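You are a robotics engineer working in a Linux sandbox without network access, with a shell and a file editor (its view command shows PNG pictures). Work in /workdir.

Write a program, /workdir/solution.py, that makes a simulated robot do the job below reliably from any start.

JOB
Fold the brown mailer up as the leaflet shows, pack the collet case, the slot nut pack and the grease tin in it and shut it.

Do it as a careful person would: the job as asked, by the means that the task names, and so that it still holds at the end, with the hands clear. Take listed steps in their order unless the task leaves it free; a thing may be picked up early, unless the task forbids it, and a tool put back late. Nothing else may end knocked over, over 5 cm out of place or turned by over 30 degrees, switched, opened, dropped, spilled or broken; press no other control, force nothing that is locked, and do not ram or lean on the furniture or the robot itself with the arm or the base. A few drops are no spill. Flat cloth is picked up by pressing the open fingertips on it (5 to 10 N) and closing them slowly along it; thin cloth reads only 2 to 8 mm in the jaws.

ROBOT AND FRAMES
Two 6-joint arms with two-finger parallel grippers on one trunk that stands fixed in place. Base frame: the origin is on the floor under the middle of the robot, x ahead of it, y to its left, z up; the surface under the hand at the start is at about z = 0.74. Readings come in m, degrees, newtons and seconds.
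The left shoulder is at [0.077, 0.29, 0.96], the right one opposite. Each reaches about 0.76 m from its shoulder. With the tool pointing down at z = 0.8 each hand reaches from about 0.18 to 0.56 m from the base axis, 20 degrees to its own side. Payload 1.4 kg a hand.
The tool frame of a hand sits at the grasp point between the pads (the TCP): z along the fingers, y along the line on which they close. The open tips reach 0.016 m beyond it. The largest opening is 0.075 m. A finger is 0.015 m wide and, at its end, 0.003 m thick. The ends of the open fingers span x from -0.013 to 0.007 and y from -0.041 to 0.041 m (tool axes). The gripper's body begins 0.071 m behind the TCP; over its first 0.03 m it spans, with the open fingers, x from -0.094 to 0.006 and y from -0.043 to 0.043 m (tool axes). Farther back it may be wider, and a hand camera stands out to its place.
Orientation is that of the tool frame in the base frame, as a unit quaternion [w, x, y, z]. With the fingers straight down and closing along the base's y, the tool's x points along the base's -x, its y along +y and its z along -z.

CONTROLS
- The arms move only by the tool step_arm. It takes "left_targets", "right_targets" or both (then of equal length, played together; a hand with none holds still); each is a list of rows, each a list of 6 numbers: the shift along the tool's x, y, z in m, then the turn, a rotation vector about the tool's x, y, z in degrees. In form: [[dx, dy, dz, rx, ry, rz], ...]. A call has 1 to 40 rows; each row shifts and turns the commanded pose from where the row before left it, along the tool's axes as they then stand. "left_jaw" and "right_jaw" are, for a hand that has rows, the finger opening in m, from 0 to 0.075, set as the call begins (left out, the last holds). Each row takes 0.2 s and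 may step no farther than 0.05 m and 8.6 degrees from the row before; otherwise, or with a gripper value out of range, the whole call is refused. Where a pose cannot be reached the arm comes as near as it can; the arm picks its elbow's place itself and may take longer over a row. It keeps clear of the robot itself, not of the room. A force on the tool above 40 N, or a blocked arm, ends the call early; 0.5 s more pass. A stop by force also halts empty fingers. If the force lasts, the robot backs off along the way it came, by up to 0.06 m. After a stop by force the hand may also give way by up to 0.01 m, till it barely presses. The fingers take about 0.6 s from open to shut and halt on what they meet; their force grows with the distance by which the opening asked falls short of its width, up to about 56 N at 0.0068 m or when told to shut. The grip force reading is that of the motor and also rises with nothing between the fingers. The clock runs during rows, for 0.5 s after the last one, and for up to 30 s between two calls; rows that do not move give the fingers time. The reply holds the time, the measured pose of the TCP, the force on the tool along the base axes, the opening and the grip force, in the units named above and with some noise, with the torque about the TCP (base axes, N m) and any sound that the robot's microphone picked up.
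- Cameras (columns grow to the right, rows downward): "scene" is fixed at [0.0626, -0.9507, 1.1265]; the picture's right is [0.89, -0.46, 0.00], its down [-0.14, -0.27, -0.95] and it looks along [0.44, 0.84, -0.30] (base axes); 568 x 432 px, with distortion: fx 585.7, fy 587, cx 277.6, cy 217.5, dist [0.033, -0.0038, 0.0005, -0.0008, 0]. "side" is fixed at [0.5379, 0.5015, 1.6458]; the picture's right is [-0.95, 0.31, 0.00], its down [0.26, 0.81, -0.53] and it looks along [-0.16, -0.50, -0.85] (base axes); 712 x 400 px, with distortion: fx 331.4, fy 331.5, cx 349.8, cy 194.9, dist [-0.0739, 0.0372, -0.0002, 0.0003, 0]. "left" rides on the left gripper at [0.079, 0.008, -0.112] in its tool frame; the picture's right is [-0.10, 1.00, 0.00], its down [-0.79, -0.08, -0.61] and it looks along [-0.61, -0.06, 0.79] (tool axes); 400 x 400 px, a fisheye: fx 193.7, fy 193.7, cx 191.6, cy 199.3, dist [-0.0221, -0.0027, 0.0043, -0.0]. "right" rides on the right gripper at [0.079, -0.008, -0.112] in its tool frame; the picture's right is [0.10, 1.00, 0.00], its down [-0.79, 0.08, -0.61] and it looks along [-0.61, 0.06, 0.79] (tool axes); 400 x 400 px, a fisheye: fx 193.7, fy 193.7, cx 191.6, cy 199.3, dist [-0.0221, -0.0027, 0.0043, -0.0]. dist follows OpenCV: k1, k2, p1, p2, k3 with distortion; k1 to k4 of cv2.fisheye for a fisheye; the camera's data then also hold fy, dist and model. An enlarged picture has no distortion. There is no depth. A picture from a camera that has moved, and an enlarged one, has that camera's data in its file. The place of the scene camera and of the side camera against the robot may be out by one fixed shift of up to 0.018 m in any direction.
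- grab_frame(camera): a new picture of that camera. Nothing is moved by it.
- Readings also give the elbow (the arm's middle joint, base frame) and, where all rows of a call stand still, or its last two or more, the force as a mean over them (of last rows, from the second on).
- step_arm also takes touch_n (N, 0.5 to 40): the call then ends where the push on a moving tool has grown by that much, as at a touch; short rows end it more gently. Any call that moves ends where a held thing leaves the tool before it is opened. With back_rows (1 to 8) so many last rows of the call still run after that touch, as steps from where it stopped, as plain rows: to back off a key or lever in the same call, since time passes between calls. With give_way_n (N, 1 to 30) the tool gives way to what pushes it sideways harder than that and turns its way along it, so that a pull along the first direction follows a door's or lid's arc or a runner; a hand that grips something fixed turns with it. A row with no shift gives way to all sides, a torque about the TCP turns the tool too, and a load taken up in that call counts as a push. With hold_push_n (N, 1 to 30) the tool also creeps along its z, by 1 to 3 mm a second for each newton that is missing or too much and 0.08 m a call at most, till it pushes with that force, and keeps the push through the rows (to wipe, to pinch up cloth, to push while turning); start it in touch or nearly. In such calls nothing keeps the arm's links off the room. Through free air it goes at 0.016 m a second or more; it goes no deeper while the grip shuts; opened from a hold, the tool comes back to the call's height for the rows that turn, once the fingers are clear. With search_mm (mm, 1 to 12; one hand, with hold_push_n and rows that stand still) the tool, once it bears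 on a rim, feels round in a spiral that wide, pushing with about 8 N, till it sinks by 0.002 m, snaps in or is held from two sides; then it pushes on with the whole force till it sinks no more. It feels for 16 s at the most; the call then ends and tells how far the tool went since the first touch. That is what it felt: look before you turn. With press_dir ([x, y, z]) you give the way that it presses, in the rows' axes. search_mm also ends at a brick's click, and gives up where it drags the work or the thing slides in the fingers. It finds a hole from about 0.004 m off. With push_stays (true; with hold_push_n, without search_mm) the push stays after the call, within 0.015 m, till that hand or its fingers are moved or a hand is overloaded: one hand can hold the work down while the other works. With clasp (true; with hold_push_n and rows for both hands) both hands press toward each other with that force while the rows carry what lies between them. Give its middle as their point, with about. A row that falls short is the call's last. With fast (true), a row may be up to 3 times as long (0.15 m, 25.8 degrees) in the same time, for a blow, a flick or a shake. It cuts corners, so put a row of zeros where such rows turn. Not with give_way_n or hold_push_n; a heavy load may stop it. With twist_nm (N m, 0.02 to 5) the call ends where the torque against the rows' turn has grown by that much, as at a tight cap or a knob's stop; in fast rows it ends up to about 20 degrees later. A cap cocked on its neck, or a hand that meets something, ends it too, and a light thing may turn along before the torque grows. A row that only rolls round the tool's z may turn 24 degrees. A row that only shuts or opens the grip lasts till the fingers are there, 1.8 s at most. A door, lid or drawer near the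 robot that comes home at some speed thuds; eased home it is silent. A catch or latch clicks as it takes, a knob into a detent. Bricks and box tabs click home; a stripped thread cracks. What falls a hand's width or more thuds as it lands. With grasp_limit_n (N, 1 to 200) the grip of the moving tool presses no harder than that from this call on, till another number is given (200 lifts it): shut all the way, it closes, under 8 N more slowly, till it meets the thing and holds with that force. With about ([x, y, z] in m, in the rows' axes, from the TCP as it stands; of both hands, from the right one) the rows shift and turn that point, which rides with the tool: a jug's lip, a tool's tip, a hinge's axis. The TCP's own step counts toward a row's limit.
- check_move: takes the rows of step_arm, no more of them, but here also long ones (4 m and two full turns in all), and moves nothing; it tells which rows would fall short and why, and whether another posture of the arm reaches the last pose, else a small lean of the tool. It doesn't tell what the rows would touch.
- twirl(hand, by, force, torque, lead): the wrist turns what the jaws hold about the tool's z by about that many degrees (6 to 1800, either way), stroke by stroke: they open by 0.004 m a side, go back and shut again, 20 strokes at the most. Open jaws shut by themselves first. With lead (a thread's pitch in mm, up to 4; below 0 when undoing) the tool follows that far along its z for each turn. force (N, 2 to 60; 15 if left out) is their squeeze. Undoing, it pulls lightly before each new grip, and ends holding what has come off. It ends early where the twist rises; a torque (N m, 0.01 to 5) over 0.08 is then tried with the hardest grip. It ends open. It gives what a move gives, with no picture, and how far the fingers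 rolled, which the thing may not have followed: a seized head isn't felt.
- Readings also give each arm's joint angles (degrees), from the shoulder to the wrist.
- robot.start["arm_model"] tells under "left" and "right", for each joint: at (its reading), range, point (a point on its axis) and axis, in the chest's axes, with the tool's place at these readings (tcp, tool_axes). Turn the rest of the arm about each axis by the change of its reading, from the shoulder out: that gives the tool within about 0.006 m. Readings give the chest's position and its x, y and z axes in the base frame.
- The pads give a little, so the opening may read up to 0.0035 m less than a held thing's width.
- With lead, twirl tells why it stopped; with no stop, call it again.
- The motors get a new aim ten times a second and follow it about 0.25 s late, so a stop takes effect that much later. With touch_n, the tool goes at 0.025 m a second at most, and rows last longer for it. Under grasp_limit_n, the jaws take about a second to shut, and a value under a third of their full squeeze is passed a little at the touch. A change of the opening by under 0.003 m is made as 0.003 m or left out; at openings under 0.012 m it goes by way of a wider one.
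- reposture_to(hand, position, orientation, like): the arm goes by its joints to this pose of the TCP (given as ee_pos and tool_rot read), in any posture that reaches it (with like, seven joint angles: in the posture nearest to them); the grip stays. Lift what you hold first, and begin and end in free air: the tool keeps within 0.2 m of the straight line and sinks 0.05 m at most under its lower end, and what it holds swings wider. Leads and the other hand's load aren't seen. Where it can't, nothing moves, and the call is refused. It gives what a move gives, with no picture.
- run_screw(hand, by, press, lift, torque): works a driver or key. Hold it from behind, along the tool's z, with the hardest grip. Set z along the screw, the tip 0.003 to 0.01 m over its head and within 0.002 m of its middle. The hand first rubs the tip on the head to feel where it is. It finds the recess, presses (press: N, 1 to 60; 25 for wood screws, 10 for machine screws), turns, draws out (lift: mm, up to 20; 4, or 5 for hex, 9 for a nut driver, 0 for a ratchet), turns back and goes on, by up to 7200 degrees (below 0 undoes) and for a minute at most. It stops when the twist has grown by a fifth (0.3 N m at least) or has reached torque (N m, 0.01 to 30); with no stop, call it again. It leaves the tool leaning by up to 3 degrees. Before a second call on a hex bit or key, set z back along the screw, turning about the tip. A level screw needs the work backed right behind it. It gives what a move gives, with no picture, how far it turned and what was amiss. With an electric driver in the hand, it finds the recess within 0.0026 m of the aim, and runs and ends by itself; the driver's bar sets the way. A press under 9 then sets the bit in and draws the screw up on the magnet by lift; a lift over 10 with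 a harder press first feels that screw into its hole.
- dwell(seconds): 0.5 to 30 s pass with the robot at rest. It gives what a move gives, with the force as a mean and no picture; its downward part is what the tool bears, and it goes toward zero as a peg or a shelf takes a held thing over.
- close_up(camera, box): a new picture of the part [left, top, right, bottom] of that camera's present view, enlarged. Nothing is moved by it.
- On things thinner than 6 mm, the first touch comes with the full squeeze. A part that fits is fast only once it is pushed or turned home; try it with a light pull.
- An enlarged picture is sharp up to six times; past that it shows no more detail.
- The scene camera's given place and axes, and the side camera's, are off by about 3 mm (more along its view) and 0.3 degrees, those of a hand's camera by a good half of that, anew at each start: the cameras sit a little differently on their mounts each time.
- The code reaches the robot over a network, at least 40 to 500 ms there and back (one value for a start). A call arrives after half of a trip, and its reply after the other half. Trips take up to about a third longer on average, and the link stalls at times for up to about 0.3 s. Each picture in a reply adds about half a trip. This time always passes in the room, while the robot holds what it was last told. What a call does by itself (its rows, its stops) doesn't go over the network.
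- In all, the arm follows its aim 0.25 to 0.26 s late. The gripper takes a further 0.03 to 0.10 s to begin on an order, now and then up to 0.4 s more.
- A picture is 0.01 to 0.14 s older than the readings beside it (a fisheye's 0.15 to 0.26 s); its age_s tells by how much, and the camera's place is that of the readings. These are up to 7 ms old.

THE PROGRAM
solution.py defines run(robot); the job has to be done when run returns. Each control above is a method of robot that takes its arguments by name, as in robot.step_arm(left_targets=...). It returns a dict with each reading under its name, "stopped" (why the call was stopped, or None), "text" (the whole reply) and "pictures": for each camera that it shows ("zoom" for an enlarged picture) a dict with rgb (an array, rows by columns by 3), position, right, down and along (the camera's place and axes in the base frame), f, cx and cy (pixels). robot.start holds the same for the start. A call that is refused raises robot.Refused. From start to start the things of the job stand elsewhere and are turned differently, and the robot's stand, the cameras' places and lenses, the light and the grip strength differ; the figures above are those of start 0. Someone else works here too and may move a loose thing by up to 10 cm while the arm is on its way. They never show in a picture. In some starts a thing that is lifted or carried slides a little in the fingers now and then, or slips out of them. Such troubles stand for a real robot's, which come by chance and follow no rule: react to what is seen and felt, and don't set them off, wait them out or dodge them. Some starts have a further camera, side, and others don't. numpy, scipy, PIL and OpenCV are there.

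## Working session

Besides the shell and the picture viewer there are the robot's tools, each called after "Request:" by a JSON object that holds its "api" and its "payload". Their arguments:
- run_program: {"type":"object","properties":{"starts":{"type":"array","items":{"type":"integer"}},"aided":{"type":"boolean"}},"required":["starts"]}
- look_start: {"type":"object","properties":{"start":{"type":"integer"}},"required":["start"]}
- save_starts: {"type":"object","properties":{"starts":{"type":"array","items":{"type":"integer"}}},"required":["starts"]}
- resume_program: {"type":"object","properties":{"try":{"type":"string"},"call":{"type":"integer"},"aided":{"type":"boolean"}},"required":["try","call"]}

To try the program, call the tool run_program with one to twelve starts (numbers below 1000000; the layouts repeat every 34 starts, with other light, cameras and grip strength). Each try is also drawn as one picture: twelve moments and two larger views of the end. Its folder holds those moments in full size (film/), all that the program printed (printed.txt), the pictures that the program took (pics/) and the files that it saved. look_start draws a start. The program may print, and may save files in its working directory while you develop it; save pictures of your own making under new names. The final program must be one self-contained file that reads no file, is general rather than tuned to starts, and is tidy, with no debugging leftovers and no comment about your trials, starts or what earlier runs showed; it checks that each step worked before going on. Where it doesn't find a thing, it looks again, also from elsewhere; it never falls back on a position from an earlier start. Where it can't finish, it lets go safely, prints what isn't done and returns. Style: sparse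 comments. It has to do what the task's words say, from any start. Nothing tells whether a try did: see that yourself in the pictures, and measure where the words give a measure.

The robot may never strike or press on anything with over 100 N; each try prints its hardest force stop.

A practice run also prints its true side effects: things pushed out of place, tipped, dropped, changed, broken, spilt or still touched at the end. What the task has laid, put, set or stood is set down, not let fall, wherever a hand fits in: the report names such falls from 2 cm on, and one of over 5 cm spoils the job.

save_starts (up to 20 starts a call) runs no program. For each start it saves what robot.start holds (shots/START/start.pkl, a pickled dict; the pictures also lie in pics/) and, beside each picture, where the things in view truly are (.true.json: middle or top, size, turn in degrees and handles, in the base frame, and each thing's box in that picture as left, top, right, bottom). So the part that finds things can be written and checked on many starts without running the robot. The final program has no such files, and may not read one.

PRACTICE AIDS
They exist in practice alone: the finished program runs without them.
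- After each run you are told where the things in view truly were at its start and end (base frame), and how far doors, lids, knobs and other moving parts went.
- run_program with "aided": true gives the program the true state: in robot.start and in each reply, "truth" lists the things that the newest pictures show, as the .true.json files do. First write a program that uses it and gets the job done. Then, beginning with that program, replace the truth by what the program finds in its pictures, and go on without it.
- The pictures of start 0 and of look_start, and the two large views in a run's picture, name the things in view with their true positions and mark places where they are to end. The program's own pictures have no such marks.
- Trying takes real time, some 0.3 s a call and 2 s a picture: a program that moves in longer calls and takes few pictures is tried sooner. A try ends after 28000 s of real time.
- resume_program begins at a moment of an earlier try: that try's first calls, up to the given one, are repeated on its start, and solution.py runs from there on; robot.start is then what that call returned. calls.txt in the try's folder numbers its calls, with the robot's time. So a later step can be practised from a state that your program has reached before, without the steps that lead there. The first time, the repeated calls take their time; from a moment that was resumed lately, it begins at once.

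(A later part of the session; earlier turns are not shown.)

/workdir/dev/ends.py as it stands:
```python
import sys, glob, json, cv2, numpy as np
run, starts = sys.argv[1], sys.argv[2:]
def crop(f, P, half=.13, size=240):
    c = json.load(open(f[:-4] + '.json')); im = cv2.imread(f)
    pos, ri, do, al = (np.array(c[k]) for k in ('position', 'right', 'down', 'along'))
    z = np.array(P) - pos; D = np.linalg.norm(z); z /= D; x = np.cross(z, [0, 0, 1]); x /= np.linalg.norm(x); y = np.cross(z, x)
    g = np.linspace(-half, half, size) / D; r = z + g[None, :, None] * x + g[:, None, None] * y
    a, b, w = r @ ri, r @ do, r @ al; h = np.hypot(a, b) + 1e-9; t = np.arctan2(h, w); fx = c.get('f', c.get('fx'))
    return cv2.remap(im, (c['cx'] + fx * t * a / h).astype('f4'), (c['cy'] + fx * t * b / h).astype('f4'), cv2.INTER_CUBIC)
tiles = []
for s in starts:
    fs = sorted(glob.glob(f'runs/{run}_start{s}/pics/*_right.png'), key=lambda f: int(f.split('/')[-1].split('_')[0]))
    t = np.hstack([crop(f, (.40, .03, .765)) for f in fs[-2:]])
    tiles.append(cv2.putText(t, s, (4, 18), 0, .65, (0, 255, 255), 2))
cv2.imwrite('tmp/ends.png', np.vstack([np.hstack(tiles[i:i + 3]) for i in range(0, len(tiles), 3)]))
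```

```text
truly, at the end (base frame, m): brown mailer middle [0.397, 0.039, 0.741], turned -88.0 degrees; collet case middle [0.396, -0.016, 0.753], turned 6.0 degrees; slot nut pack middle [0.39, 0.092, 0.754], turned 2.0 degrees; grease tin middle [0.388, 0.04, 0.752], turned 20.0 degrees; brown mailer left wall top middle [0.395, 0.13, 0.794], turned to 93.4 degrees (shut 90.0, open 0.0); brown mailer left front ear middle [0.364, 0.129, 0.767], turned to 89.5 degrees (shut 90.0, open 0.0); brown mailer left outer wall middle [0.395, 0.133, 0.768], turned to 89.5 degrees (shut 90.0, open 0.0); brown mailer left lid wing middle [0.395, 0.122, 0.773], turned to 88.7 degrees (shut 90.0, open 0.0); brown mailer left inner wall middle [0.395, 0.126, 0.768], turned to 85.9 degrees (shut 90.0, open 0.0); brown mailer left back ear middle [0.425, 0.13, 0.766], turned to 89.5 degrees (shut 90.0, open 0.0); brown mailer right wall top middle [0.4, -0.051, 0.794], turned to 93.1 degrees (shut 90.0, open 0.0); leaflet middle [0.595, -0.462, 0.873], turned -89.0 degrees; brown mailer right front ear middle [0.369, -0.052, 0.767], turned to 89.5 degrees (shut 90.0, open 0.0); brown mailer right outer wall middle [0.4, -0.054, 0.768], turned to 89.5 degrees (shut 90.0, open 0.0); brown mailer right inner wall middle [0.4, -0.047, 0.768], turned to 86.1 degrees (shut 90.0, open 0.0); brown mailer lid middle [0.398, 0.039, 0.792], turned to 91.1 degrees (shut 90.0, open 0.0)
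truly, parts that move: brown mailer left back ear turns from 90 (shut) to 0 (open) degrees: 0 at the start, -4.9 to 137.5 on the way, 89.5 at the end; brown mailer left outer wall turns from 90 (shut) to 0 (open) degrees: -0 at the start, -1.9 to 90.5 on the way, 89.5 at the end; brown mailer left wall top turns from 90 (shut) to 0 (open) degrees: 0 at the start, 0 to 98.6 on the way, 93.4 at the end; brown mailer back wall turns from 90 (shut) to 0 (open) degrees: -0 at the start, -0 to 91.5 on the way, 91.4 at the end; brown mailer left inner wall turns from 90 (shut) to 0 (open) degrees: 0 at the start, 0 to 113.1 on the way, 85.9 at the end; brown mailer left lid wing turns from 90 (shut) to 0 (open) degrees: 0 at the start, -6.6 to 92 on the way, 88.7 at the end; brown mailer left front ear turns from 90 (shut) to 0 (open) degrees: -0 at the start, -4.7 to 142.7 on the way, 89.5 at the end; brown mailer front wall turns from 90 (shut) to 0 (open) degrees: 0 at the start, 0 to 139.5 on the way, 89.1 at the end
The mailer is folded, packed and shut.

start 698: the program ran to its end; ended at 954 s after 887 calls; force stops 0; side effects: none; picture: runs/187_start698/film.png
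truly, at the start (base frame, m): brown mailer middle [0.427, 0.1, 0.741], turned -114.0 degrees; collet case middle [0.368, -0.299, 0.75], turned 88.0 degrees; brown mailer inside top [0.431, 0.098, 0.743], turned -114.0 degrees; slot nut pack middle [0.328, -0.196, 0.751], turned -115.0 degrees; grease tin middle [0.41, 0.361, 0.749], turned 11.0 degrees; brown mailer right inner wall middle [0.354, -0.064, 0.741], turned to 0.0 degrees (shut 90.0, open 0.0); brown mailer front wall middle [0.354, 0.132, 0.741], turned to 0.0 degrees (shut 90.0, open 0.0); brown mailer right wall top middle [0.366, -0.037, 0.741], turned to 0.0 degrees (shut 90.0, open 0.0); brown mailer right front ear middle [0.309, 0.028, 0.741], turned to -0.0 degrees (shut 90.0, open 0.0); brown mailer right outer wall middle [0.378, -0.01, 0.741], turned to -0.0 degrees (shut 90.0, open 0.0); brown mailer left front ear middle [0.401, 0.235, 0.741], turned to -0.0 degrees (shut 90.0, open 0.0); brown mailer right back ear middle [0.453, -0.036, 0.741], turned to 0.0 degrees (shut 90.0, open 0.0); brown mailer left outer wall middle [0.476, 0.209, 0.741], turned to -0.0 degrees (shut 90.0, open 0.0); brown mailer back wall middle [0.501, 0.067, 0.741], turned to -0.0 degrees (shut 90.0, open 0.0); brown mailer left wall top middle [0.488, 0.236, 0.741], turned to 0.0 degrees (shut 90.0, open 0.0); brown mailer right lid wing middle [0.532, -0.058, 0.741], turned to 0.0 degrees (shut 90.0, open 0.0)
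truly, at the end (base frame, m): brown mailer middle [0.411, 0.035, 0.741], turned -88.0 degrees; collet case middle [0.413, -0.02, 0.753], turned 9.0 degrees; brown mailer inside top [0.415, 0.035, 0.743], turned -88.0 degrees; slot nut pack middle [0.404, 0.089, 0.754], turned 179.0 degrees; grease tin middle [0.398, 0.034, 0.752], turned 13.0 degrees; brown mailer left wall top middle [0.408, 0.125, 0.794], turned to 93.6 degrees (shut 90.0, open 0.0); brown mailer left front ear middle [0.377, 0.124, 0.767], turned to 89.5 degrees (shut 90.0, open 0.0); brown mailer left outer wall middle [0.408, 0.129, 0.768], turned to 89.5 degrees (shut 90.0, open 0.0); leaflet middle [0.588, -0.371, 0.873], turned -80.0 degrees; brown mailer left lid wing middle [0.408, 0.118, 0.773], turned to 88.7 degrees (shut 90.0, open 0.0); brown mailer left inner wall middle [0.408, 0.122, 0.768], turned to 85.6 degrees (shut 90.0, open 0.0); brown mailer left back ear middle [0.438, 0.126, 0.766], turned to 89.5 degrees (shut 90.0, open 0.0); brown mailer right wall top middle [0.413, -0.055, 0.794], turned to 93.6 degrees (shut 90.0, open 0.0); brown mailer right front ear middle [0.382, -0.056, 0.767], turned to 89.5 degrees (shut 90.0, open 0.0); brown mailer right outer wall middle [0.413, -0.058, 0.768], turned to 89.5 degrees (shut 90.0, open 0.0); brown mailer right inner wall middle [0.413, -0.051, 0.768], turned to 85.7 degrees (shut 90.0, open 0.0)
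truly, parts that move: brown mailer right inner wall turns from 90 (shut) to 0 (open) degrees: 0 at the start, 0 to 109.4 on the way, 85.7 at the end; brown mailer front wall turns from 90 (shut) to 0 (open) degrees: 0 at the start, 0 to 139.5 on the way, 89.1 at the end; brown mailer right wall top turns from 90 (shut) to 0 (open) degrees: 0 at the start, -0.1 to 95 on the way, 93.6 at the end; brown mailer right front ear turns from 90 (shut) to 0 (open) degrees: -0 at the start, -10 to 140.5 on the way, 89.5 at the end; brown mailer right outer wall turns from 90 (shut) to 0 (open) degrees: -0 at the start, -0.1 to 90.5 on the way, 89.5 at the end; brown mailer left front ear turns from 90 (shut) to 0 (open) degrees: -0 at the start, -5.3 to 151.3 on the way, 89.5 at the end; brown mailer right back ear turns from 90 (shut) to 0 (open) degrees: 0 at the start, -1.4 to 136 on the way, 89.5 at the end; brown mailer left outer wall turns from 90 (shut) to 0 (open) degrees: -0 at the start, -3.9 to 90.7 on the way, 89.5 at the end
picking up the grease tin: it has moved
The mailer is folded, packed and shut.

start 699: the program ran to its end; ended at 822 s after 710 calls; force stops 0; side effects: none; picture: runs/187_start699/film.png
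truly, at the start (base frame, m): brown mailer middle [0.385, -0.059, 0.741], turned -74.0 degrees; collet case middle [0.352, -0.327, 0.75], turned -138.0 degrees; brown mailer inside top [0.389, -0.058, 0.743], turned -74.0 degrees; slot nut pack middle [0.366, -0.431, 0.751], turned -112.0 degrees; grease tin middle [0.261, 0.166, 0.749], turned 12.0 degrees; brown mailer left front ear middle [0.278, 0.029, 0.741], turned to -0.0 degrees (shut 90.0, open 0.0); brown mailer left outer wall middle [0.353, 0.057, 0.741], turned to -0.0 degrees (shut 90.0, open 0.0); brown mailer left wall top middle [0.345, 0.085, 0.741], turned to 0.0 degrees (shut 90.0, open 0.0); brown mailer right front ear middle [0.34, -0.189, 0.741], turned to -0.0 degrees (shut 90.0, open 0.0); brown mailer left inner wall middle [0.337, 0.114, 0.741], turned to 0.0 degrees (shut 90.0, open 0.0); brown mailer front wall middle [0.308, -0.081, 0.741], turned to 0.0 degrees (shut 90.0, open 0.0); brown mailer right inner wall middle [0.434, -0.231, 0.741], turned to 0.0 degrees (shut 90.0, open 0.0); brown mailer right wall top middle [0.426, -0.203, 0.741], turned to 0.0 degrees (shut 90.0, open 0.0); brown mailer left back ear middle [0.431, 0.072, 0.741], turned to 0.0 degrees (shut 90.0, open 0.0); brown mailer right outer wall middle [0.418, -0.174, 0.741], turned to -0.0 degrees (shut 90.0, open 0.0); brown mailer back wall middle [0.463, -0.037, 0.741], turned to -0.0 degrees (shut 90.0, open 0.0)
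truly, at the end (base frame, m): brown mailer middle [0.397, 0.026, 0.741], turned -87.0 degrees; collet case middle [0.399, -0.028, 0.753], turned -175.0 degrees; brown mailer inside top [0.401, 0.026, 0.743], turned -87.0 degrees; slot nut pack middle [0.389, 0.08, 0.754], turned 4.0 degrees; grease tin middle [0.387, 0.027, 0.752], turned 95.0 degrees; brown mailer left wall top middle [0.392, 0.116, 0.794], turned to 93.6 degrees (shut 90.0, open 0.0); brown mailer left front ear middle [0.362, 0.114, 0.767], turned to 89.5 degrees (shut 90.0, open 0.0); brown mailer left outer wall middle [0.392, 0.119, 0.768], turned to 89.5 degrees (shut 90.0, open 0.0); brown mailer left lid wing middle [0.393, 0.108, 0.773], turned to 88.7 degrees (shut 90.0, open 0.0); brown mailer left inner wall middle [0.393, 0.112, 0.768], turned to 85.6 degrees (shut 90.0, open 0.0); brown mailer left back ear middle [0.422, 0.118, 0.766], turned to 89.5 degrees (shut 90.0, open 0.0); brown mailer right wall top middle [0.402, -0.064, 0.794], turned to 93.5 degrees (shut 90.0, open 0.0); brown mailer right front ear middle [0.371, -0.066, 0.767], turned to 89.5 degrees (shut 90.0, open 0.0); brown mailer right outer wall middle [0.402, -0.067, 0.768], turned to 89.5 degrees (shut 90.0, open 0.0); brown mailer right inner wall middle [0.402, -0.06, 0.768], turned to 85.7 degrees (shut 90.0, open 0.0); brown mailer right lid wing middle [0.401, -0.056, 0.773], turned to 88.7 degrees (shut 90.0, open 0.0)
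truly, parts that move: brown mailer left front ear turns from 90 (shut) to 0 (open) degrees: -0 at the start, -5.7 to 143.7 on the way, 89.5 at the end; brown mailer left outer wall turns from 90 (shut) to 0 (open) degrees: -0 at the start, -4.4 to 90.5 on the way, 89.5 at the end; brown mailer left wall top turns from 90 (shut) to 0 (open) degrees: 0 at the start, -0.4 to 95 on the way, 93.6 at the end; brown mailer right front ear turns from 90 (shut) to 0 (open) degrees: -0 at the start, -10.4 to 146 on the way, 89.5 at the end; brown mailer left inner wall turns from 90 (shut) to 0 (open) degrees: 0 at the start, -0.3 to 100.8 on the way, 85.6 at the end; brown mailer front wall turns from 90 (shut) to 0 (open) degrees: 0 at the start, 0 to 139.7 on the way, 89.1 at the end; brown mailer right inner wall turns from 90 (shut) to 0 (open) degrees: 0 at the start, -0.3 to 110 on the way, 85.7 at the end; brown mailer right wall top turns from 90 (shut) to 0 (open) degrees: 0 at the start, -0.4 to 95 on the way, 93.5 at the end
The mailer is folded, packed and shut.

start 700: the program ran to its end; ended at 966 s after 878 calls; force stops 0; side effects: none; picture: runs/187_start700/film.png
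truly, at the start (base frame, m): brown mailer middle [0.394, -0.172, 0.741], turned -45.0 degrees; collet case middle [0.29, -0.43, 0.75], turned 151.0 degrees; brown mailer inside top [0.397, -0.169, 0.743], turned -45.0 degrees; slot nut pack middle [0.32, -0.34, 0.751], turned 151.0 degrees; grease tin middle [0.322, 0.186, 0.749], turned 108.0 degrees; brown mailer left inner wall middle [0.268, -0.045, 0.741], turned to 0.0 degrees (shut 90.0, open 0.0); brown mailer left wall top middle [0.288, -0.066, 0.741], turned to 0.0 degrees (shut 90.0, open 0.0); brown mailer left outer wall middle [0.309, -0.087, 0.741], turned to -0.0 degrees (shut 90.0, open 0.0); brown mailer left back ear middle [0.37, -0.036, 0.741], turned to 0.0 degrees (shut 90.0, open 0.0); brown mailer front wall middle [0.337, -0.229, 0.741], turned to 0.0 degrees (shut 90.0, open 0.0); brown mailer left front ear middle [0.258, -0.147, 0.741], turned to -0.0 degrees (shut 90.0, open 0.0); brown mailer right front ear middle [0.418, -0.308, 0.741], turned to -0.0 degrees (shut 90.0, open 0.0); brown mailer left lid wing middle [0.436, 0.013, 0.741], turned to 0.0 degrees (shut 90.0, open 0.0); brown mailer back wall middle [0.451, -0.115, 0.741], turned to -0.0 degrees (shut 90.0, open 0.0); brown mailer right outer wall middle [0.479, -0.257, 0.741], turned to -0.0 degrees (shut 90.0, open 0.0); brown mailer lid middle [0.507, -0.06, 0.741], turned to -0.0 degrees (shut 90.0, open 0.0)
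truly, at the end (base frame, m): brown mailer middle [0.408, 0.036, 0.741], turned -88.0 degrees; collet case middle [0.406, -0.015, 0.753], turned -178.0 degrees; brown mailer inside top [0.412, 0.036, 0.743], turned -88.0 degrees; slot nut pack middle [0.397, 0.095, 0.754], turned 177.0 degrees; brown mailer left wall top middle [0.406, 0.126, 0.794], turned to 93.4 degrees (shut 90.0, open 0.0); brown mailer left front ear middle [0.375, 0.125, 0.767], turned to 89.5 degrees (shut 90.0, open 0.0); brown mailer left outer wall middle [0.406, 0.13, 0.768], turned to 89.5 degrees (shut 90.0, open 0.0); brown mailer left lid wing middle [0.406, 0.119, 0.773], turned to 88.7 degrees (shut 90.0, open 0.0); brown mailer left inner wall middle [0.406, 0.123, 0.768], turned to 85.9 degrees (shut 90.0, open 0.0); brown mailer left back ear middle [0.436, 0.127, 0.766], turned to 89.5 degrees (shut 90.0, open 0.0); brown mailer right wall top middle [0.411, -0.054, 0.794], turned to 93.3 degrees (shut 90.0, open 0.0); brown mailer right front ear middle [0.38, -0.055, 0.767], turned to 89.5 degrees (shut 90.0, open 0.0); brown mailer right outer wall middle [0.411, -0.057, 0.768], turned to 89.5 degrees (shut 90.0, open 0.0); brown mailer right inner wall middle [0.411, -0.05, 0.768], turned to 85.9 degrees (shut 90.0, open 0.0); brown mailer right lid wing middle [0.411, -0.046, 0.773], turned to 88.7 degrees (shut 90.0, open 0.0); brown mailer lid middle [0.409, 0.036, 0.792], turned to 91.1 degrees (shut 90.0, open 0.0)
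truly, parts that move: brown mailer left inner wall turns from 90 (shut) to 0 (open) degrees: 0 at the start, -0.2 to 110.5 on the way, 85.9 at the end; brown mailer left wall top turns from 90 (shut) to 0 (open) degrees: 0 at the start, -0.2 to 98.6 on the way, 93.4 at the end; brown mailer left outer wall turns from 90 (shut) to 0 (open) degrees: -0 at the start, -5 to 90.5 on the way, 89.5 at the end; brown mailer left back ear turns from 90 (shut) to 0 (open) degrees: 0 at the start, -4.5 to 132.3 on the way, 89.5 at the end; brown mailer front wall turns from 90 (shut) to 0 (open) degrees: 0 at the start, 0 to 139.6 on the way, 89.1 at the end; brown mailer left front ear turns from 90 (shut) to 0 (open) degrees: -0 at the start, -5.3 to 143.4 on the way, 89.5 at the end; brown mailer right front ear turns from 90 (shut) to 0 (open) degrees: -0 at the start, -10.1 to 142.8 on the way, 89.5 at the end; brown mailer left lid wing turns from 90 (shut) to 0 (open) degrees: 0 at the start, -6.5 to 90.9 on the way, 88.7 at the end
The mailer is folded, packed and shut.

start 701: the program ran to its end; ended at 993 s after 853 calls; force stops 0; side effects: none; picture: runs/187_start701/film.png
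truly, at the start (base frame, m): brown mailer middle [0.497, 0.041, 0.741], turned -106.0 degrees; collet case middle [0.365, -0.292, 0.75], turned -133.0 degrees; brown mailer inside top [0.501, 0.04, 0.743], turned -106.0 degrees; slot nut pack middle [0.443, -0.323, 0.751], turned 101.0 degrees; grease tin middle [0.566, 0.313, 0.749], turned -154.0 degrees; brown mailer right inner wall middle [0.447, -0.131, 0.741], turned to 0.0 degrees (shut 90.0, open 0.0); brown mailer right wall top middle [0.455, -0.103, 0.741], turned to 0.0 degrees (shut 90.0, open 0.0); brown mailer right front ear middle [0.389, -0.046, 0.741], turned to -0.0 degrees (shut 90.0, open 0.0); brown mailer right outer wall middle [0.464, -0.074, 0.741], turned to -0.0 degrees (shut 90.0, open 0.0); brown mailer right back ear middle [0.542, -0.09, 0.741], turned to 0.0 degrees (shut 90.0, open 0.0); brown mailer front wall middle [0.42, 0.064, 0.741], turned to 0.0 degrees (shut 90.0, open 0.0); brown mailer right lid wing middle [0.623, -0.1, 0.741], turned to 0.0 degrees (shut 90.0, open 0.0); brown mailer back wall middle [0.574, 0.019, 0.741], turned to -0.0 degrees (shut 90.0, open 0.0); brown mailer lid middle [0.65, -0.003, 0.741], turned to -0.0 degrees (shut 90.0, open 0.0); door lever middle [0.706, 0.661, 1.021], turned to -0.0 degrees (shut 0.0, open 40.0); brown mailer left front ear middle [0.452, 0.172, 0.741], turned to -0.0 degrees (shut 90.0, open 0.0)
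truly, at the end (base frame, m): brown mailer middle [0.4, 0.022, 0.741], turned -88.0 degrees; collet case middle [0.404, -0.031, 0.753], turned -177.0 degrees; brown mailer inside top [0.404, 0.022, 0.743], turned -88.0 degrees; slot nut pack middle [0.398, 0.075, 0.754], turned -179.0 degrees; grease tin middle [0.392, 0.022, 0.752], turned -146.0 degrees; brown mailer left wall top middle [0.397, 0.112, 0.794], turned to 93.6 degrees (shut 90.0, open 0.0); brown mailer left front ear middle [0.366, 0.111, 0.767], turned to 89.5 degrees (shut 90.0, open 0.0); brown mailer left outer wall middle [0.397, 0.115, 0.768], turned to 89.5 degrees (shut 90.0, open 0.0); brown mailer left lid wing middle [0.398, 0.104, 0.773], turned to 88.7 degrees (shut 90.0, open 0.0); brown mailer left inner wall middle [0.397, 0.108, 0.768], turned to 85.7 degrees (shut 90.0, open 0.0); brown mailer left back ear middle [0.427, 0.113, 0.766], turned to 89.5 degrees (shut 90.0, open 0.0); brown mailer right wall top middle [0.404, -0.068, 0.794], turned to 93.8 degrees (shut 90.0, open 0.0); brown mailer right front ear middle [0.373, -0.07, 0.767], turned to 89.5 degrees (shut 90.0, open 0.0); brown mailer right outer wall middle [0.404, -0.072, 0.768], turned to 89.5 degrees (shut 90.0, open 0.0); brown mailer right inner wall middle [0.404, -0.065, 0.768], turned to 85.4 degrees (shut 90.0, open 0.0); brown mailer right lid wing middle [0.404, -0.061, 0.773], turned to 88.7 degrees (shut 90.0, open 0.0)
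truly, parts that move: brown mailer right inner wall turns from 90 (shut) to 0 (open) degrees: 0 at the start, -0.2 to 109.8 on the way, 85.4 at the end; brown mailer right wall top turns from 90 (shut) to 0 (open) degrees: 0 at the start, -0.3 to 95 on the way, 93.8 at the end; brown mailer right front ear turns from 90 (shut) to 0 (open) degrees: -0 at the start, -9.6 to 141.3 on the way, 89.5 at the end; brown mailer right outer wall turns from 90 (shut) to 0 (open) degrees: -0 at the start, -0 to 90.5 on the way, 89.5 at the end; brown mailer right back ear turns from 90 (shut) to 0 (open) degrees: 0 at the start, -1.2 to 134.7 on the way, 89.5 at the end; brown mailer front wall turns from 90 (shut) to 0 (open) degrees: 0 at the start, 0 to 139.3 on the way, 89.1 at the end; brown mailer right lid wing turns from 90 (shut) to 0 (open) degrees: 0 at the start, 0 to 91.4 on the way, 88.7 at the end; brown mailer back wall turns from 90 (shut) to 0 (open) degrees: -0 at the start, -0.1 to 91.5 on the way, 91.4 at the end
carrying the collet case: stopped in row 9 (right hand): the held thing left the tool; the commanded pose is now the measured one
The mailer is folded, packed and shut.

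start 702: the program ran to its end; ended at 1078 s after 916 calls; force stops 0; side effects: none; picture: runs/187_start702/film.png
truly, at the start (base frame, m): brown mailer middle [0.352, 0.064, 0.741], turned -93.0 degrees; collet case middle [0.297, -0.332, 0.75], turned 36.0 degrees; brown mailer inside top [0.356, 0.064, 0.743], turned -93.0 degrees; slot nut pack middle [0.28, -0.158, 0.751], turned -6.0 degrees; grease tin middle [0.47, 0.343, 0.749], turned 100.0 degrees; brown mailer right inner wall middle [0.344, -0.115, 0.741], turned to 0.0 degrees (shut 90.0, open 0.0); brown mailer right wall top middle [0.345, -0.085, 0.741], turned to 0.0 degrees (shut 90.0, open 0.0); brown mailer left front ear middle [0.278, 0.181, 0.741], turned to -0.0 degrees (shut 90.0, open 0.0); brown mailer left outer wall middle [0.357, 0.184, 0.741], turned to -0.0 degrees (shut 90.0, open 0.0); brown mailer front wall middle [0.272, 0.068, 0.741], turned to 0.0 degrees (shut 90.0, open 0.0); brown mailer right outer wall middle [0.347, -0.056, 0.741], turned to -0.0 degrees (shut 90.0, open 0.0); brown mailer right front ear middle [0.268, -0.046, 0.741], turned to -0.0 degrees (shut 90.0, open 0.0); brown mailer left wall top middle [0.359, 0.214, 0.741], turned to 0.0 degrees (shut 90.0, open 0.0); brown mailer left inner wall middle [0.36, 0.243, 0.741], turned to 0.0 degrees (shut 90.0, open 0.0); brown mailer left back ear middle [0.436, 0.174, 0.741], turned to 0.0 degrees (shut 90.0, open 0.0); brown mailer back wall middle [0.432, 0.061, 0.741], turned to -0.0 degrees (shut 90.0, open 0.0)
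truly, at the end (base frame, m): brown mailer middle [0.402, 0.028, 0.741], turned -91.0 degrees; collet case middle [0.396, -0.026, 0.753], turned 1.0 degrees; brown mailer inside top [0.406, 0.028, 0.743], turned -91.0 degrees; slot nut pack middle [0.398, 0.082, 0.754], turned -2.0 degrees; grease tin middle [0.389, 0.029, 0.752], turned 98.0 degrees; leaflet middle [0.52, -0.313, 0.873], turned -111.0 degrees; brown mailer left wall top middle [0.403, 0.118, 0.794], turned to 93.6 degrees (shut 90.0, open 0.0); brown mailer left front ear middle [0.372, 0.119, 0.767], turned to 89.5 degrees (shut 90.0, open 0.0); brown mailer left outer wall middle [0.403, 0.122, 0.768], turned to 89.5 degrees (shut 90.0, open 0.0); brown mailer left lid wing middle [0.403, 0.111, 0.773], turned to 88.7 degrees (shut 90.0, open 0.0); brown mailer left inner wall middle [0.403, 0.115, 0.768], turned to 85.6 degrees (shut 90.0, open 0.0); brown mailer left back ear middle [0.433, 0.118, 0.766], turned to 89.5 degrees (shut 90.0, open 0.0); brown mailer right wall top middle [0.4, -0.062, 0.794], turned to 93.3 degrees (shut 90.0, open 0.0); brown mailer right front ear middle [0.369, -0.061, 0.767], turned to 89.5 degrees (shut 90.0, open 0.0); brown mailer right outer wall middle [0.4, -0.065, 0.768], turned to 89.5 degrees (shut 90.0, open 0.0); brown mailer right inner wall middle [0.4, -0.058, 0.768], turned to 85.9 degrees (shut 90.0, open 0.0)
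truly, parts that move: brown mailer right inner wall turns from 90 (shut) to 0 (open) degrees: 0 at the start, -0.1 to 109.2 on the way, 85.9 at the end; brown mailer right wall top turns from 90 (shut) to 0 (open) degrees: 0 at the start, -0.2 to 95 on the way, 93.3 at the end; brown mailer left front ear turns from 90 (shut) to 0 (open) degrees: -0 at the start, -5.8 to 145.2 on the way, 89.5 at the end; brown mailer left outer wall turns from 90 (shut) to 0 (open) degrees: -0 at the start, -3.2 to 90.7 on the way, 89.5 at the end; brown mailer front wall turns from 90 (shut) to 0 (open) degrees: 0 at the start, 0 to 139.4 on the way, 89.1 at the end; brown mailer right outer wall turns from 90 (shut) to 0 (open) degrees: -0 at the start, -0.2 to 90.5 on the way, 89.5 at the end; brown mailer right front ear turns from 90 (shut) to 0 (open) degrees: -0 at the start, -9.8 to 142 on the way, 89.5 at the end; brown mailer left wall top turns from 90 (shut) to 0 (open) degrees: 0 at the start, -0.2 to 98.8 on the way, 93.6 at the end
picking up the collet case: a pose is out of reach
The mailer is folded, packed and shut.

start 703: the program ran to its end; ended at 1228 s after 1010 calls; force stops 0; side effects: none; picture: runs/187_start703/film.png
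truly, at the start (base frame, m): brown mailer middle [0.562, 0.044, 0.741], turned 112.0 degrees; collet case middle [0.43, -0.187, 0.75], turned 170.0 degrees; brown mailer inside top [0.558, 0.043, 0.743], turned 112.0 degrees; slot nut pack middle [0.442, -0.283, 0.751], turned 119.0 degrees; grease tin middle [0.354, 0.423, 0.749], turned 92.0 degrees; brown mailer right lid wing middle [0.375, 0.078, 0.741], turned to 0.0 degrees (shut 90.0, open 0.0); brown mailer left lid wing middle [0.451, -0.11, 0.741], turned to 0.0 degrees (shut 90.0, open 0.0); brown mailer tuck flap middle [0.344, -0.044, 0.741], turned to -0.0 degrees (shut 90.0, open 0.0); brown mailer right back ear middle [0.446, 0.12, 0.741], turned to 0.0 degrees (shut 90.0, open 0.0); brown mailer lid middle [0.414, -0.015, 0.741], turned to -0.0 degrees (shut 90.0, open 0.0); brown mailer left back ear middle [0.531, -0.09, 0.741], turned to 0.0 degrees (shut 90.0, open 0.0); brown mailer right inner wall middle [0.495, 0.21, 0.741], turned to 0.0 degrees (shut 90.0, open 0.0); brown mailer right wall top middle [0.506, 0.183, 0.741], turned to 0.0 degrees (shut 90.0, open 0.0); brown mailer right outer wall middle [0.517, 0.156, 0.741], turned to -0.0 degrees (shut 90.0, open 0.0); brown mailer back wall middle [0.487, 0.014, 0.741], turned to -0.0 degrees (shut 90.0, open 0.0); brown mailer left outer wall middle [0.607, -0.067, 0.741], turned to -0.0 degrees (shut 90.0, open 0.0)
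truly, at the end (base frame, m): brown mailer middle [0.396, 0.024, 0.741], turned -88.0 degrees; collet case middle [0.395, -0.03, 0.753], turned -177.0 degrees; brown mailer inside top [0.4, 0.024, 0.743], turned -88.0 degrees; slot nut pack middle [0.386, 0.076, 0.754], turned -179.0 degrees; grease tin middle [0.385, 0.024, 0.752], turned 94.0 degrees; brown mailer left wall top middle [0.393, 0.114, 0.794], turned to 93.5 degrees (shut 90.0, open 0.0); brown mailer left front ear middle [0.362, 0.113, 0.767], turned to 89.5 degrees (shut 90.0, open 0.0); brown mailer left outer wall middle [0.393, 0.117, 0.768], turned to 89.5 degrees (shut 90.0, open 0.0); brown mailer left lid wing middle [0.393, 0.106, 0.773], turned to 88.7 degrees (shut 90.0, open 0.0); brown mailer left inner wall middle [0.393, 0.11, 0.768], turned to 85.7 degrees (shut 90.0, open 0.0); brown mailer left back ear middle [0.423, 0.115, 0.766], turned to 89.5 degrees (shut 90.0, open 0.0); brown mailer right wall top middle [0.399, -0.066, 0.794], turned to 93.4 degrees (shut 90.0, open 0.0); brown mailer right front ear middle [0.368, -0.067, 0.767], turned to 89.5 degrees (shut 90.0, open 0.0); brown mailer right outer wall middle [0.399, -0.07, 0.768], turned to 89.5 degrees (shut 90.0, open 0.0); brown mailer right inner wall middle [0.399, -0.063, 0.768], turned to 85.9 degrees (shut 90.0, open 0.0); brown mailer right lid wing middle [0.399, -0.059, 0.773], turned to 88.7 degrees (shut 90.0, open 0.0)
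truly, parts that move: brown mailer right lid wing turns from 90 (shut) to 0 (open) degrees: 0 at the start, -0.2 to 89.3 on the way, 88.7 at the end; brown mailer left lid wing turns from 90 (shut) to 0 (open) degrees: 0 at the start, -6.5 to 90.8 on the way, 88.7 at the end; brown mailer tuck flap turns from 90 (shut) to 0 (open) degrees: -0 at the start, -0.1 to 134.2 on the way, 88.4 at the end; brown mailer right back ear turns from 90 (shut) to 0 (open) degrees: 0 at the start, -1 to 133.5 on the way, 89.5 at the end; brown mailer lid turns from 90 (shut) to 0 (open) degrees: -0 at the start, -1.5 to 91.1 on the way, 91.1 at the end; brown mailer left back ear turns from 90 (shut) to 0 (open) degrees: 0 at the start, -3.8 to 133 on the way, 89.5 at the end; brown mailer right inner wall turns from 90 (shut) to 0 (open) degrees: 0 at the start, 0 to 109.7 on the way, 85.9 at the end; brown mailer right wall top turns from 90 (shut) to 0 (open) degrees: 0 at the start, 0 to 95 on the way, 93.4 at the end
bringing the mailer into place: a finger slips off the edge
bringing the mailer into place: a finger slips off the edge
bringing the mailer into place: a finger slips off the edge
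bringing the mailer into place: a finger slips off the edge
bringing the mailer into place: a finger slips off the edge
The mailer is folded, packed and shut.
```

```bash
cd /workdir && python3 dev/ends.py 187 692 693 694 695 696 697 698 699 700 701 702 703
```

```text
(no output)
```

View /workdir/tmp/ends.png

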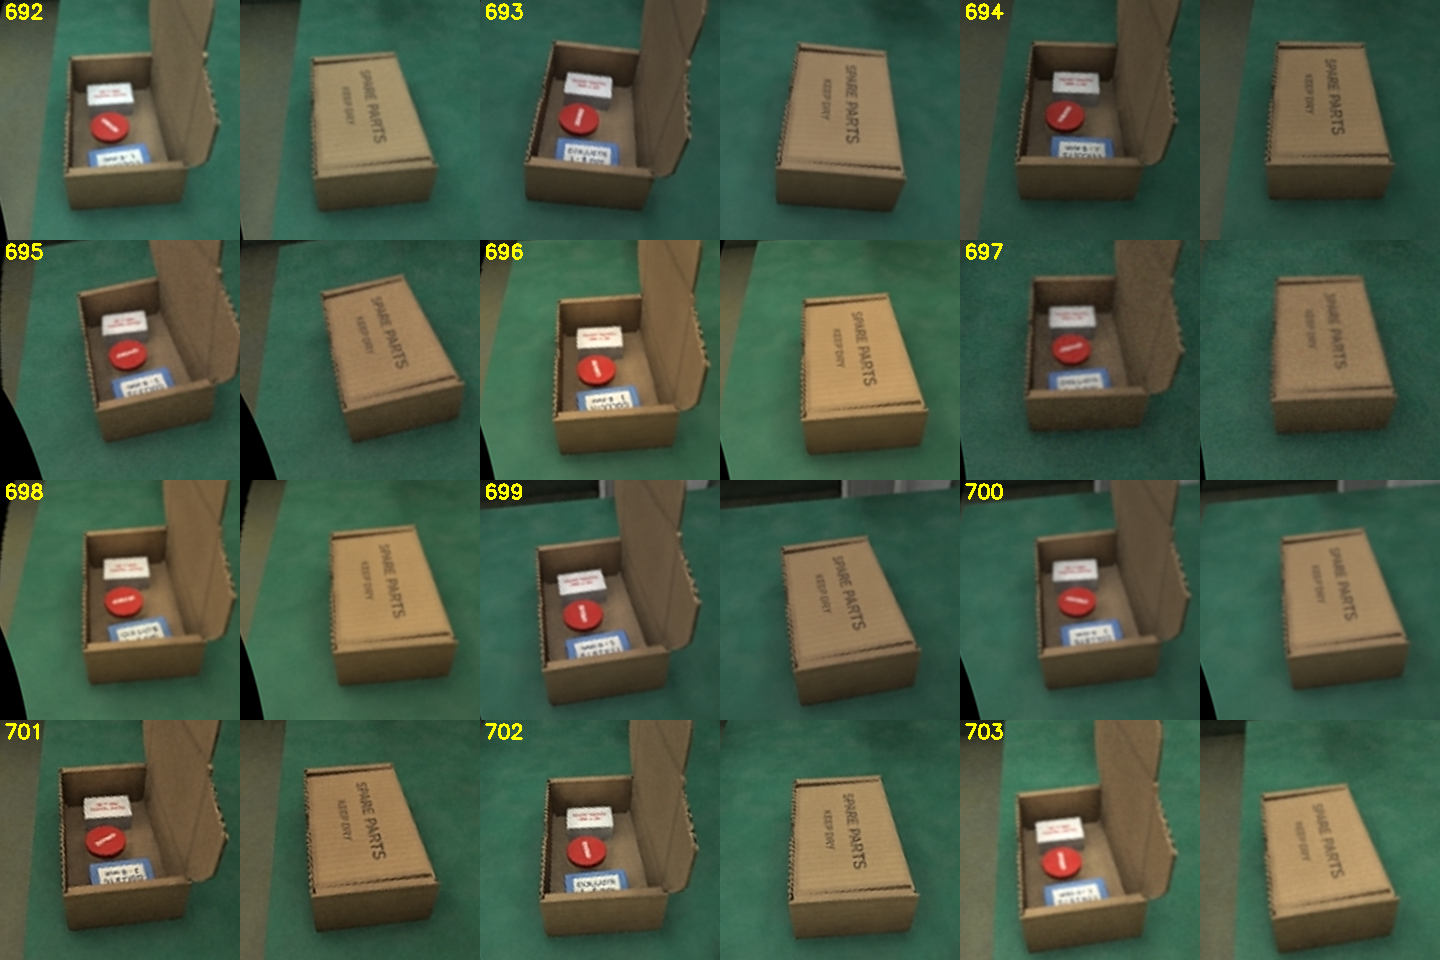

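Request:
{"api": "run_program", "payload": {"starts": [704,706,707,708,709,710,711,712,713,714,739,749]}}

```text
start 704: the program ran to its end; ended at 1144 s after 939 calls; force stops 1, the hardest at 40 N; side effects: none; picture: runs/188_start704/film.png
truly, at the start (base frame, m): brown mailer middle [0.498, 0.036, 0.741], turned -31.0 degrees; collet case middle [0.424, -0.156, 0.75], turned 157.0 degrees; brown mailer inside top [0.5, 0.039, 0.743], turned -31.0 degrees; slot nut pack middle [0.52, -0.168, 0.751], turned -5.0 degrees; grease tin middle [0.371, 0.281, 0.749], turned 132.0 degrees; brown mailer left inner wall middle [0.344, 0.129, 0.741], turned to 0.0 degrees (shut 90.0, open 0.0); brown mailer left wall top middle [0.369, 0.113, 0.741], turned to 0.0 degrees (shut 90.0, open 0.0); brown mailer left outer wall middle [0.395, 0.098, 0.741], turned to -0.0 degrees (shut 90.0, open 0.0); brown mailer left front ear middle [0.36, 0.027, 0.741], turned to -0.0 degrees (shut 90.0, open 0.0); brown mailer left back ear middle [0.441, 0.162, 0.741], turned to 0.0 degrees (shut 90.0, open 0.0); brown mailer front wall middle [0.456, -0.033, 0.741], turned to 0.0 degrees (shut 90.0, open 0.0); brown mailer left lid wing middle [0.494, 0.226, 0.741], turned to 0.0 degrees (shut 90.0, open 0.0); brown mailer back wall middle [0.539, 0.105, 0.741], turned to -0.0 degrees (shut 90.0, open 0.0); brown mailer lid middle [0.58, 0.172, 0.741], turned to -0.0 degrees (shut 90.0, open 0.0); brown mailer right front ear middle [0.554, -0.09, 0.741], turned to -0.0 degrees (shut 90.0, open 0.0); brown mailer right outer wall middle [0.6, -0.026, 0.741], turned to -0.0 degrees (shut 90.0, open 0.0)
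truly, at the end (base frame, m): brown mailer middle [0.397, 0.02, 0.741], turned -89.0 degrees; collet case middle [0.395, -0.036, 0.753], turned 179.0 degrees; brown mailer inside top [0.401, 0.02, 0.743], turned -89.0 degrees; slot nut pack middle [0.392, 0.074, 0.754], turned -4.0 degrees; grease tin middle [0.385, 0.021, 0.752], turned 133.0 degrees; brown mailer left wall top middle [0.394, 0.11, 0.794], turned to 93.6 degrees (shut 90.0, open 0.0); brown mailer left front ear middle [0.363, 0.109, 0.767], turned to 89.5 degrees (shut 90.0, open 0.0); brown mailer left outer wall middle [0.394, 0.113, 0.768], turned to 89.5 degrees (shut 90.0, open 0.0); brown mailer left lid wing middle [0.395, 0.102, 0.773], turned to 88.7 degrees (shut 90.0, open 0.0); brown mailer left inner wall middle [0.394, 0.106, 0.768], turned to 85.6 degrees (shut 90.0, open 0.0); brown mailer left back ear middle [0.424, 0.11, 0.766], turned to 89.5 degrees (shut 90.0, open 0.0); brown mailer right wall top middle [0.399, -0.071, 0.794], turned to 93.5 degrees (shut 90.0, open 0.0); brown mailer right front ear middle [0.368, -0.071, 0.767], turned to 89.5 degrees (shut 90.0, open 0.0); brown mailer right outer wall middle [0.399, -0.074, 0.768], turned to 89.5 degrees (shut 90.0, open 0.0); brown mailer right inner wall middle [0.399, -0.067, 0.768], turned to 85.7 degrees (shut 90.0, open 0.0); brown mailer right lid wing middle [0.399, -0.063, 0.773], turned to 88.7 degrees (shut 90.0, open 0.0)
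truly, parts that move: brown mailer left inner wall turns from 90 (shut) to 0 (open) degrees: 0 at the start, 0 to 110.9 on the way, 85.6 at the end; brown mailer left wall top turns from 90 (shut) to 0 (open) degrees: 0 at the start, 0 to 98.7 on the way, 93.6 at the end; brown mailer left outer wall turns from 90 (shut) to 0 (open) degrees: -0 at the start, -5.2 to 90.5 on the way, 89.5 at the end; brown mailer left front ear turns from 90 (shut) to 0 (open) degrees: -0 at the start, -5 to 144.6 on the way, 89.5 at the end; brown mailer left back ear turns from 90 (shut) to 0 (open) degrees: 0 at the start, -4.7 to 132.4 on the way, 89.5 at the end; brown mailer front wall turns from 90 (shut) to 0 (open) degrees: 0 at the start, 0 to 139.5 on the way, 89.1 at the end; brown mailer left lid wing turns from 90 (shut) to 0 (open) degrees: 0 at the start, -7.4 to 91.2 on the way, 88.7 at the end; brown mailer back wall turns from 90 (shut) to 0 (open) degrees: -0 at the start, -0 to 91.5 on the way, 91.4 at the end
bringing the mailer into place: a finger slips off the edge
bringing the mailer into place: a finger slips off the edge
rolling a side wall in: stopped in row 6 (right hand): the force on the tool passed its limit at 40 N (the readings are from after the stop); the commanded pose is now the measured one
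The mailer is folded, packed and shut.

start 706: the program ran to its end; ended at 926 s after 826 calls; force stops 0; side effects: none; picture: runs/188_start706/film.png
truly, at the start (base frame, m): brown mailer middle [0.385, 0.098, 0.741], turned -134.0 degrees; collet case middle [0.434, -0.309, 0.75], turned 35.0 degrees; brown mailer inside top [0.388, 0.096, 0.743], turned -134.0 degrees; slot nut pack middle [0.397, -0.187, 0.751], turned 177.0 degrees; grease tin middle [0.376, 0.295, 0.749], turned 112.0 degrees; brown mailer right back ear middle [0.364, -0.038, 0.741], turned to 0.0 degrees (shut 90.0, open 0.0); brown mailer right inner wall middle [0.262, -0.031, 0.741], turned to 0.0 degrees (shut 90.0, open 0.0); brown mailer right wall top middle [0.282, -0.01, 0.741], turned to 0.0 degrees (shut 90.0, open 0.0); brown mailer right lid wing middle [0.432, -0.086, 0.741], turned to 0.0 degrees (shut 90.0, open 0.0); brown mailer right outer wall middle [0.302, 0.012, 0.741], turned to -0.0 degrees (shut 90.0, open 0.0); brown mailer front wall middle [0.327, 0.154, 0.741], turned to 0.0 degrees (shut 90.0, open 0.0); brown mailer right front ear middle [0.25, 0.071, 0.741], turned to -0.0 degrees (shut 90.0, open 0.0); brown mailer left front ear middle [0.406, 0.235, 0.741], turned to -0.0 degrees (shut 90.0, open 0.0); brown mailer back wall middle [0.444, 0.043, 0.741], turned to -0.0 degrees (shut 90.0, open 0.0); brown mailer lid middle [0.501, -0.012, 0.741], turned to -0.0 degrees (shut 90.0, open 0.0); brown mailer left outer wall middle [0.468, 0.185, 0.741], turned to -0.0 degrees (shut 90.0, open 0.0)
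truly, at the end (base frame, m): brown mailer middle [0.398, 0.022, 0.741], turned -89.0 degrees; collet case middle [0.396, -0.031, 0.753], turned 1.0 degrees; brown mailer inside top [0.402, 0.022, 0.743], turned -89.0 degrees; slot nut pack middle [0.394, 0.079, 0.754], turned -179.0 degrees; grease tin middle [0.385, 0.024, 0.752], turned 125.0 degrees; brown mailer left wall top middle [0.396, 0.112, 0.794], turned to 93.5 degrees (shut 90.0, open 0.0); brown mailer left front ear middle [0.365, 0.111, 0.767], turned to 89.5 degrees (shut 90.0, open 0.0); brown mailer left outer wall middle [0.396, 0.115, 0.768], turned to 89.5 degrees (shut 90.0, open 0.0); brown mailer left lid wing middle [0.396, 0.104, 0.773], turned to 88.7 degrees (shut 90.0, open 0.0); brown mailer left inner wall middle [0.396, 0.108, 0.768], turned to 85.7 degrees (shut 90.0, open 0.0); brown mailer left back ear middle [0.426, 0.113, 0.766], turned to 89.5 degrees (shut 90.0, open 0.0); brown mailer right wall top middle [0.4, -0.068, 0.794], turned to 93.5 degrees (shut 90.0, open 0.0); brown mailer right outer wall middle [0.4, -0.072, 0.768], turned to 89.5 degrees (shut 90.0, open 0.0); brown mailer right inner wall middle [0.4, -0.064, 0.768], turned to 85.7 degrees (shut 90.0, open 0.0); brown mailer right lid wing middle [0.4, -0.06, 0.773], turned to 88.7 degrees (shut 90.0, open 0.0); leaflet middle [0.621, -0.427, 0.873], turned -93.0 degrees
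truly, parts that move: brown mailer right back ear turns from 90 (shut) to 0 (open) degrees: 0 at the start, -1 to 133.6 on the way, 89.5 at the end; brown mailer right inner wall turns from 90 (shut) to 0 (open) degrees: 0 at the start, 0 to 109.3 on the way, 85.7 at the end; brown mailer right wall top turns from 90 (shut) to 0 (open) degrees: 0 at the start, 0 to 95 on the way, 93.5 at the end; brown mailer right lid wing turns from 90 (shut) to 0 (open) degrees: 0 at the start, 0 to 90.9 on the way, 88.7 at the end; brown mailer right outer wall turns from 90 (shut) to 0 (open) degrees: -0 at the start, -0.2 to 90.5 on the way, 89.5 at the end; brown mailer front wall turns from 90 (shut) to 0 (open) degrees: 0 at the start, 0 to 139.3 on the way, 89.1 at the end; brown mailer right front ear turns from 90 (shut) to 0 (open) degrees: -0 at the start, -9.6 to 143.6 on the way, 89.5 at the end; brown mailer left front ear turns from 90 (shut) to 0 (open) degrees: -0 at the start, -4.9 to 141.9 on the way, 89.5 at the end
carrying the grease tin: stopped in row 4 (left hand): the held thing left the tool; the commanded pose is now the measured one
The mailer is folded, packed and shut.

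start 707: the program ran to its end; ended at 1037 s after 802 calls; force stops 0; side effects: none; picture: runs/188_start707/film.png
truly, at the start (base frame, m): brown mailer middle [0.358, 0.118, 0.741], turned -72.0 degrees; collet case middle [0.443, -0.135, 0.75], turned -24.0 degrees; brown mailer inside top [0.362, 0.119, 0.743], turned -72.0 degrees; slot nut pack middle [0.323, -0.162, 0.751], turned 126.0 degrees; grease tin middle [0.3, 0.427, 0.749], turned -115.0 degrees; brown mailer left outer wall middle [0.322, 0.233, 0.741], turned to -0.0 degrees (shut 90.0, open 0.0); brown mailer left wall top middle [0.313, 0.261, 0.741], turned to 0.0 degrees (shut 90.0, open 0.0); brown mailer right front ear middle [0.317, -0.014, 0.741], turned to -0.0 degrees (shut 90.0, open 0.0); brown mailer left inner wall middle [0.304, 0.289, 0.741], turned to 0.0 degrees (shut 90.0, open 0.0); brown mailer left back ear middle [0.399, 0.25, 0.741], turned to 0.0 degrees (shut 90.0, open 0.0); brown mailer left front ear middle [0.248, 0.202, 0.741], turned to -0.0 degrees (shut 90.0, open 0.0); brown mailer front wall middle [0.282, 0.094, 0.741], turned to 0.0 degrees (shut 90.0, open 0.0); brown mailer right outer wall middle [0.395, 0.004, 0.741], turned to -0.0 degrees (shut 90.0, open 0.0); brown mailer right wall top middle [0.404, -0.025, 0.741], turned to 0.0 degrees (shut 90.0, open 0.0); brown mailer back wall middle [0.435, 0.143, 0.741], turned to -0.0 degrees (shut 90.0, open 0.0); brown mailer right inner wall middle [0.413, -0.052, 0.741], turned to 0.0 degrees (shut 90.0, open 0.0)
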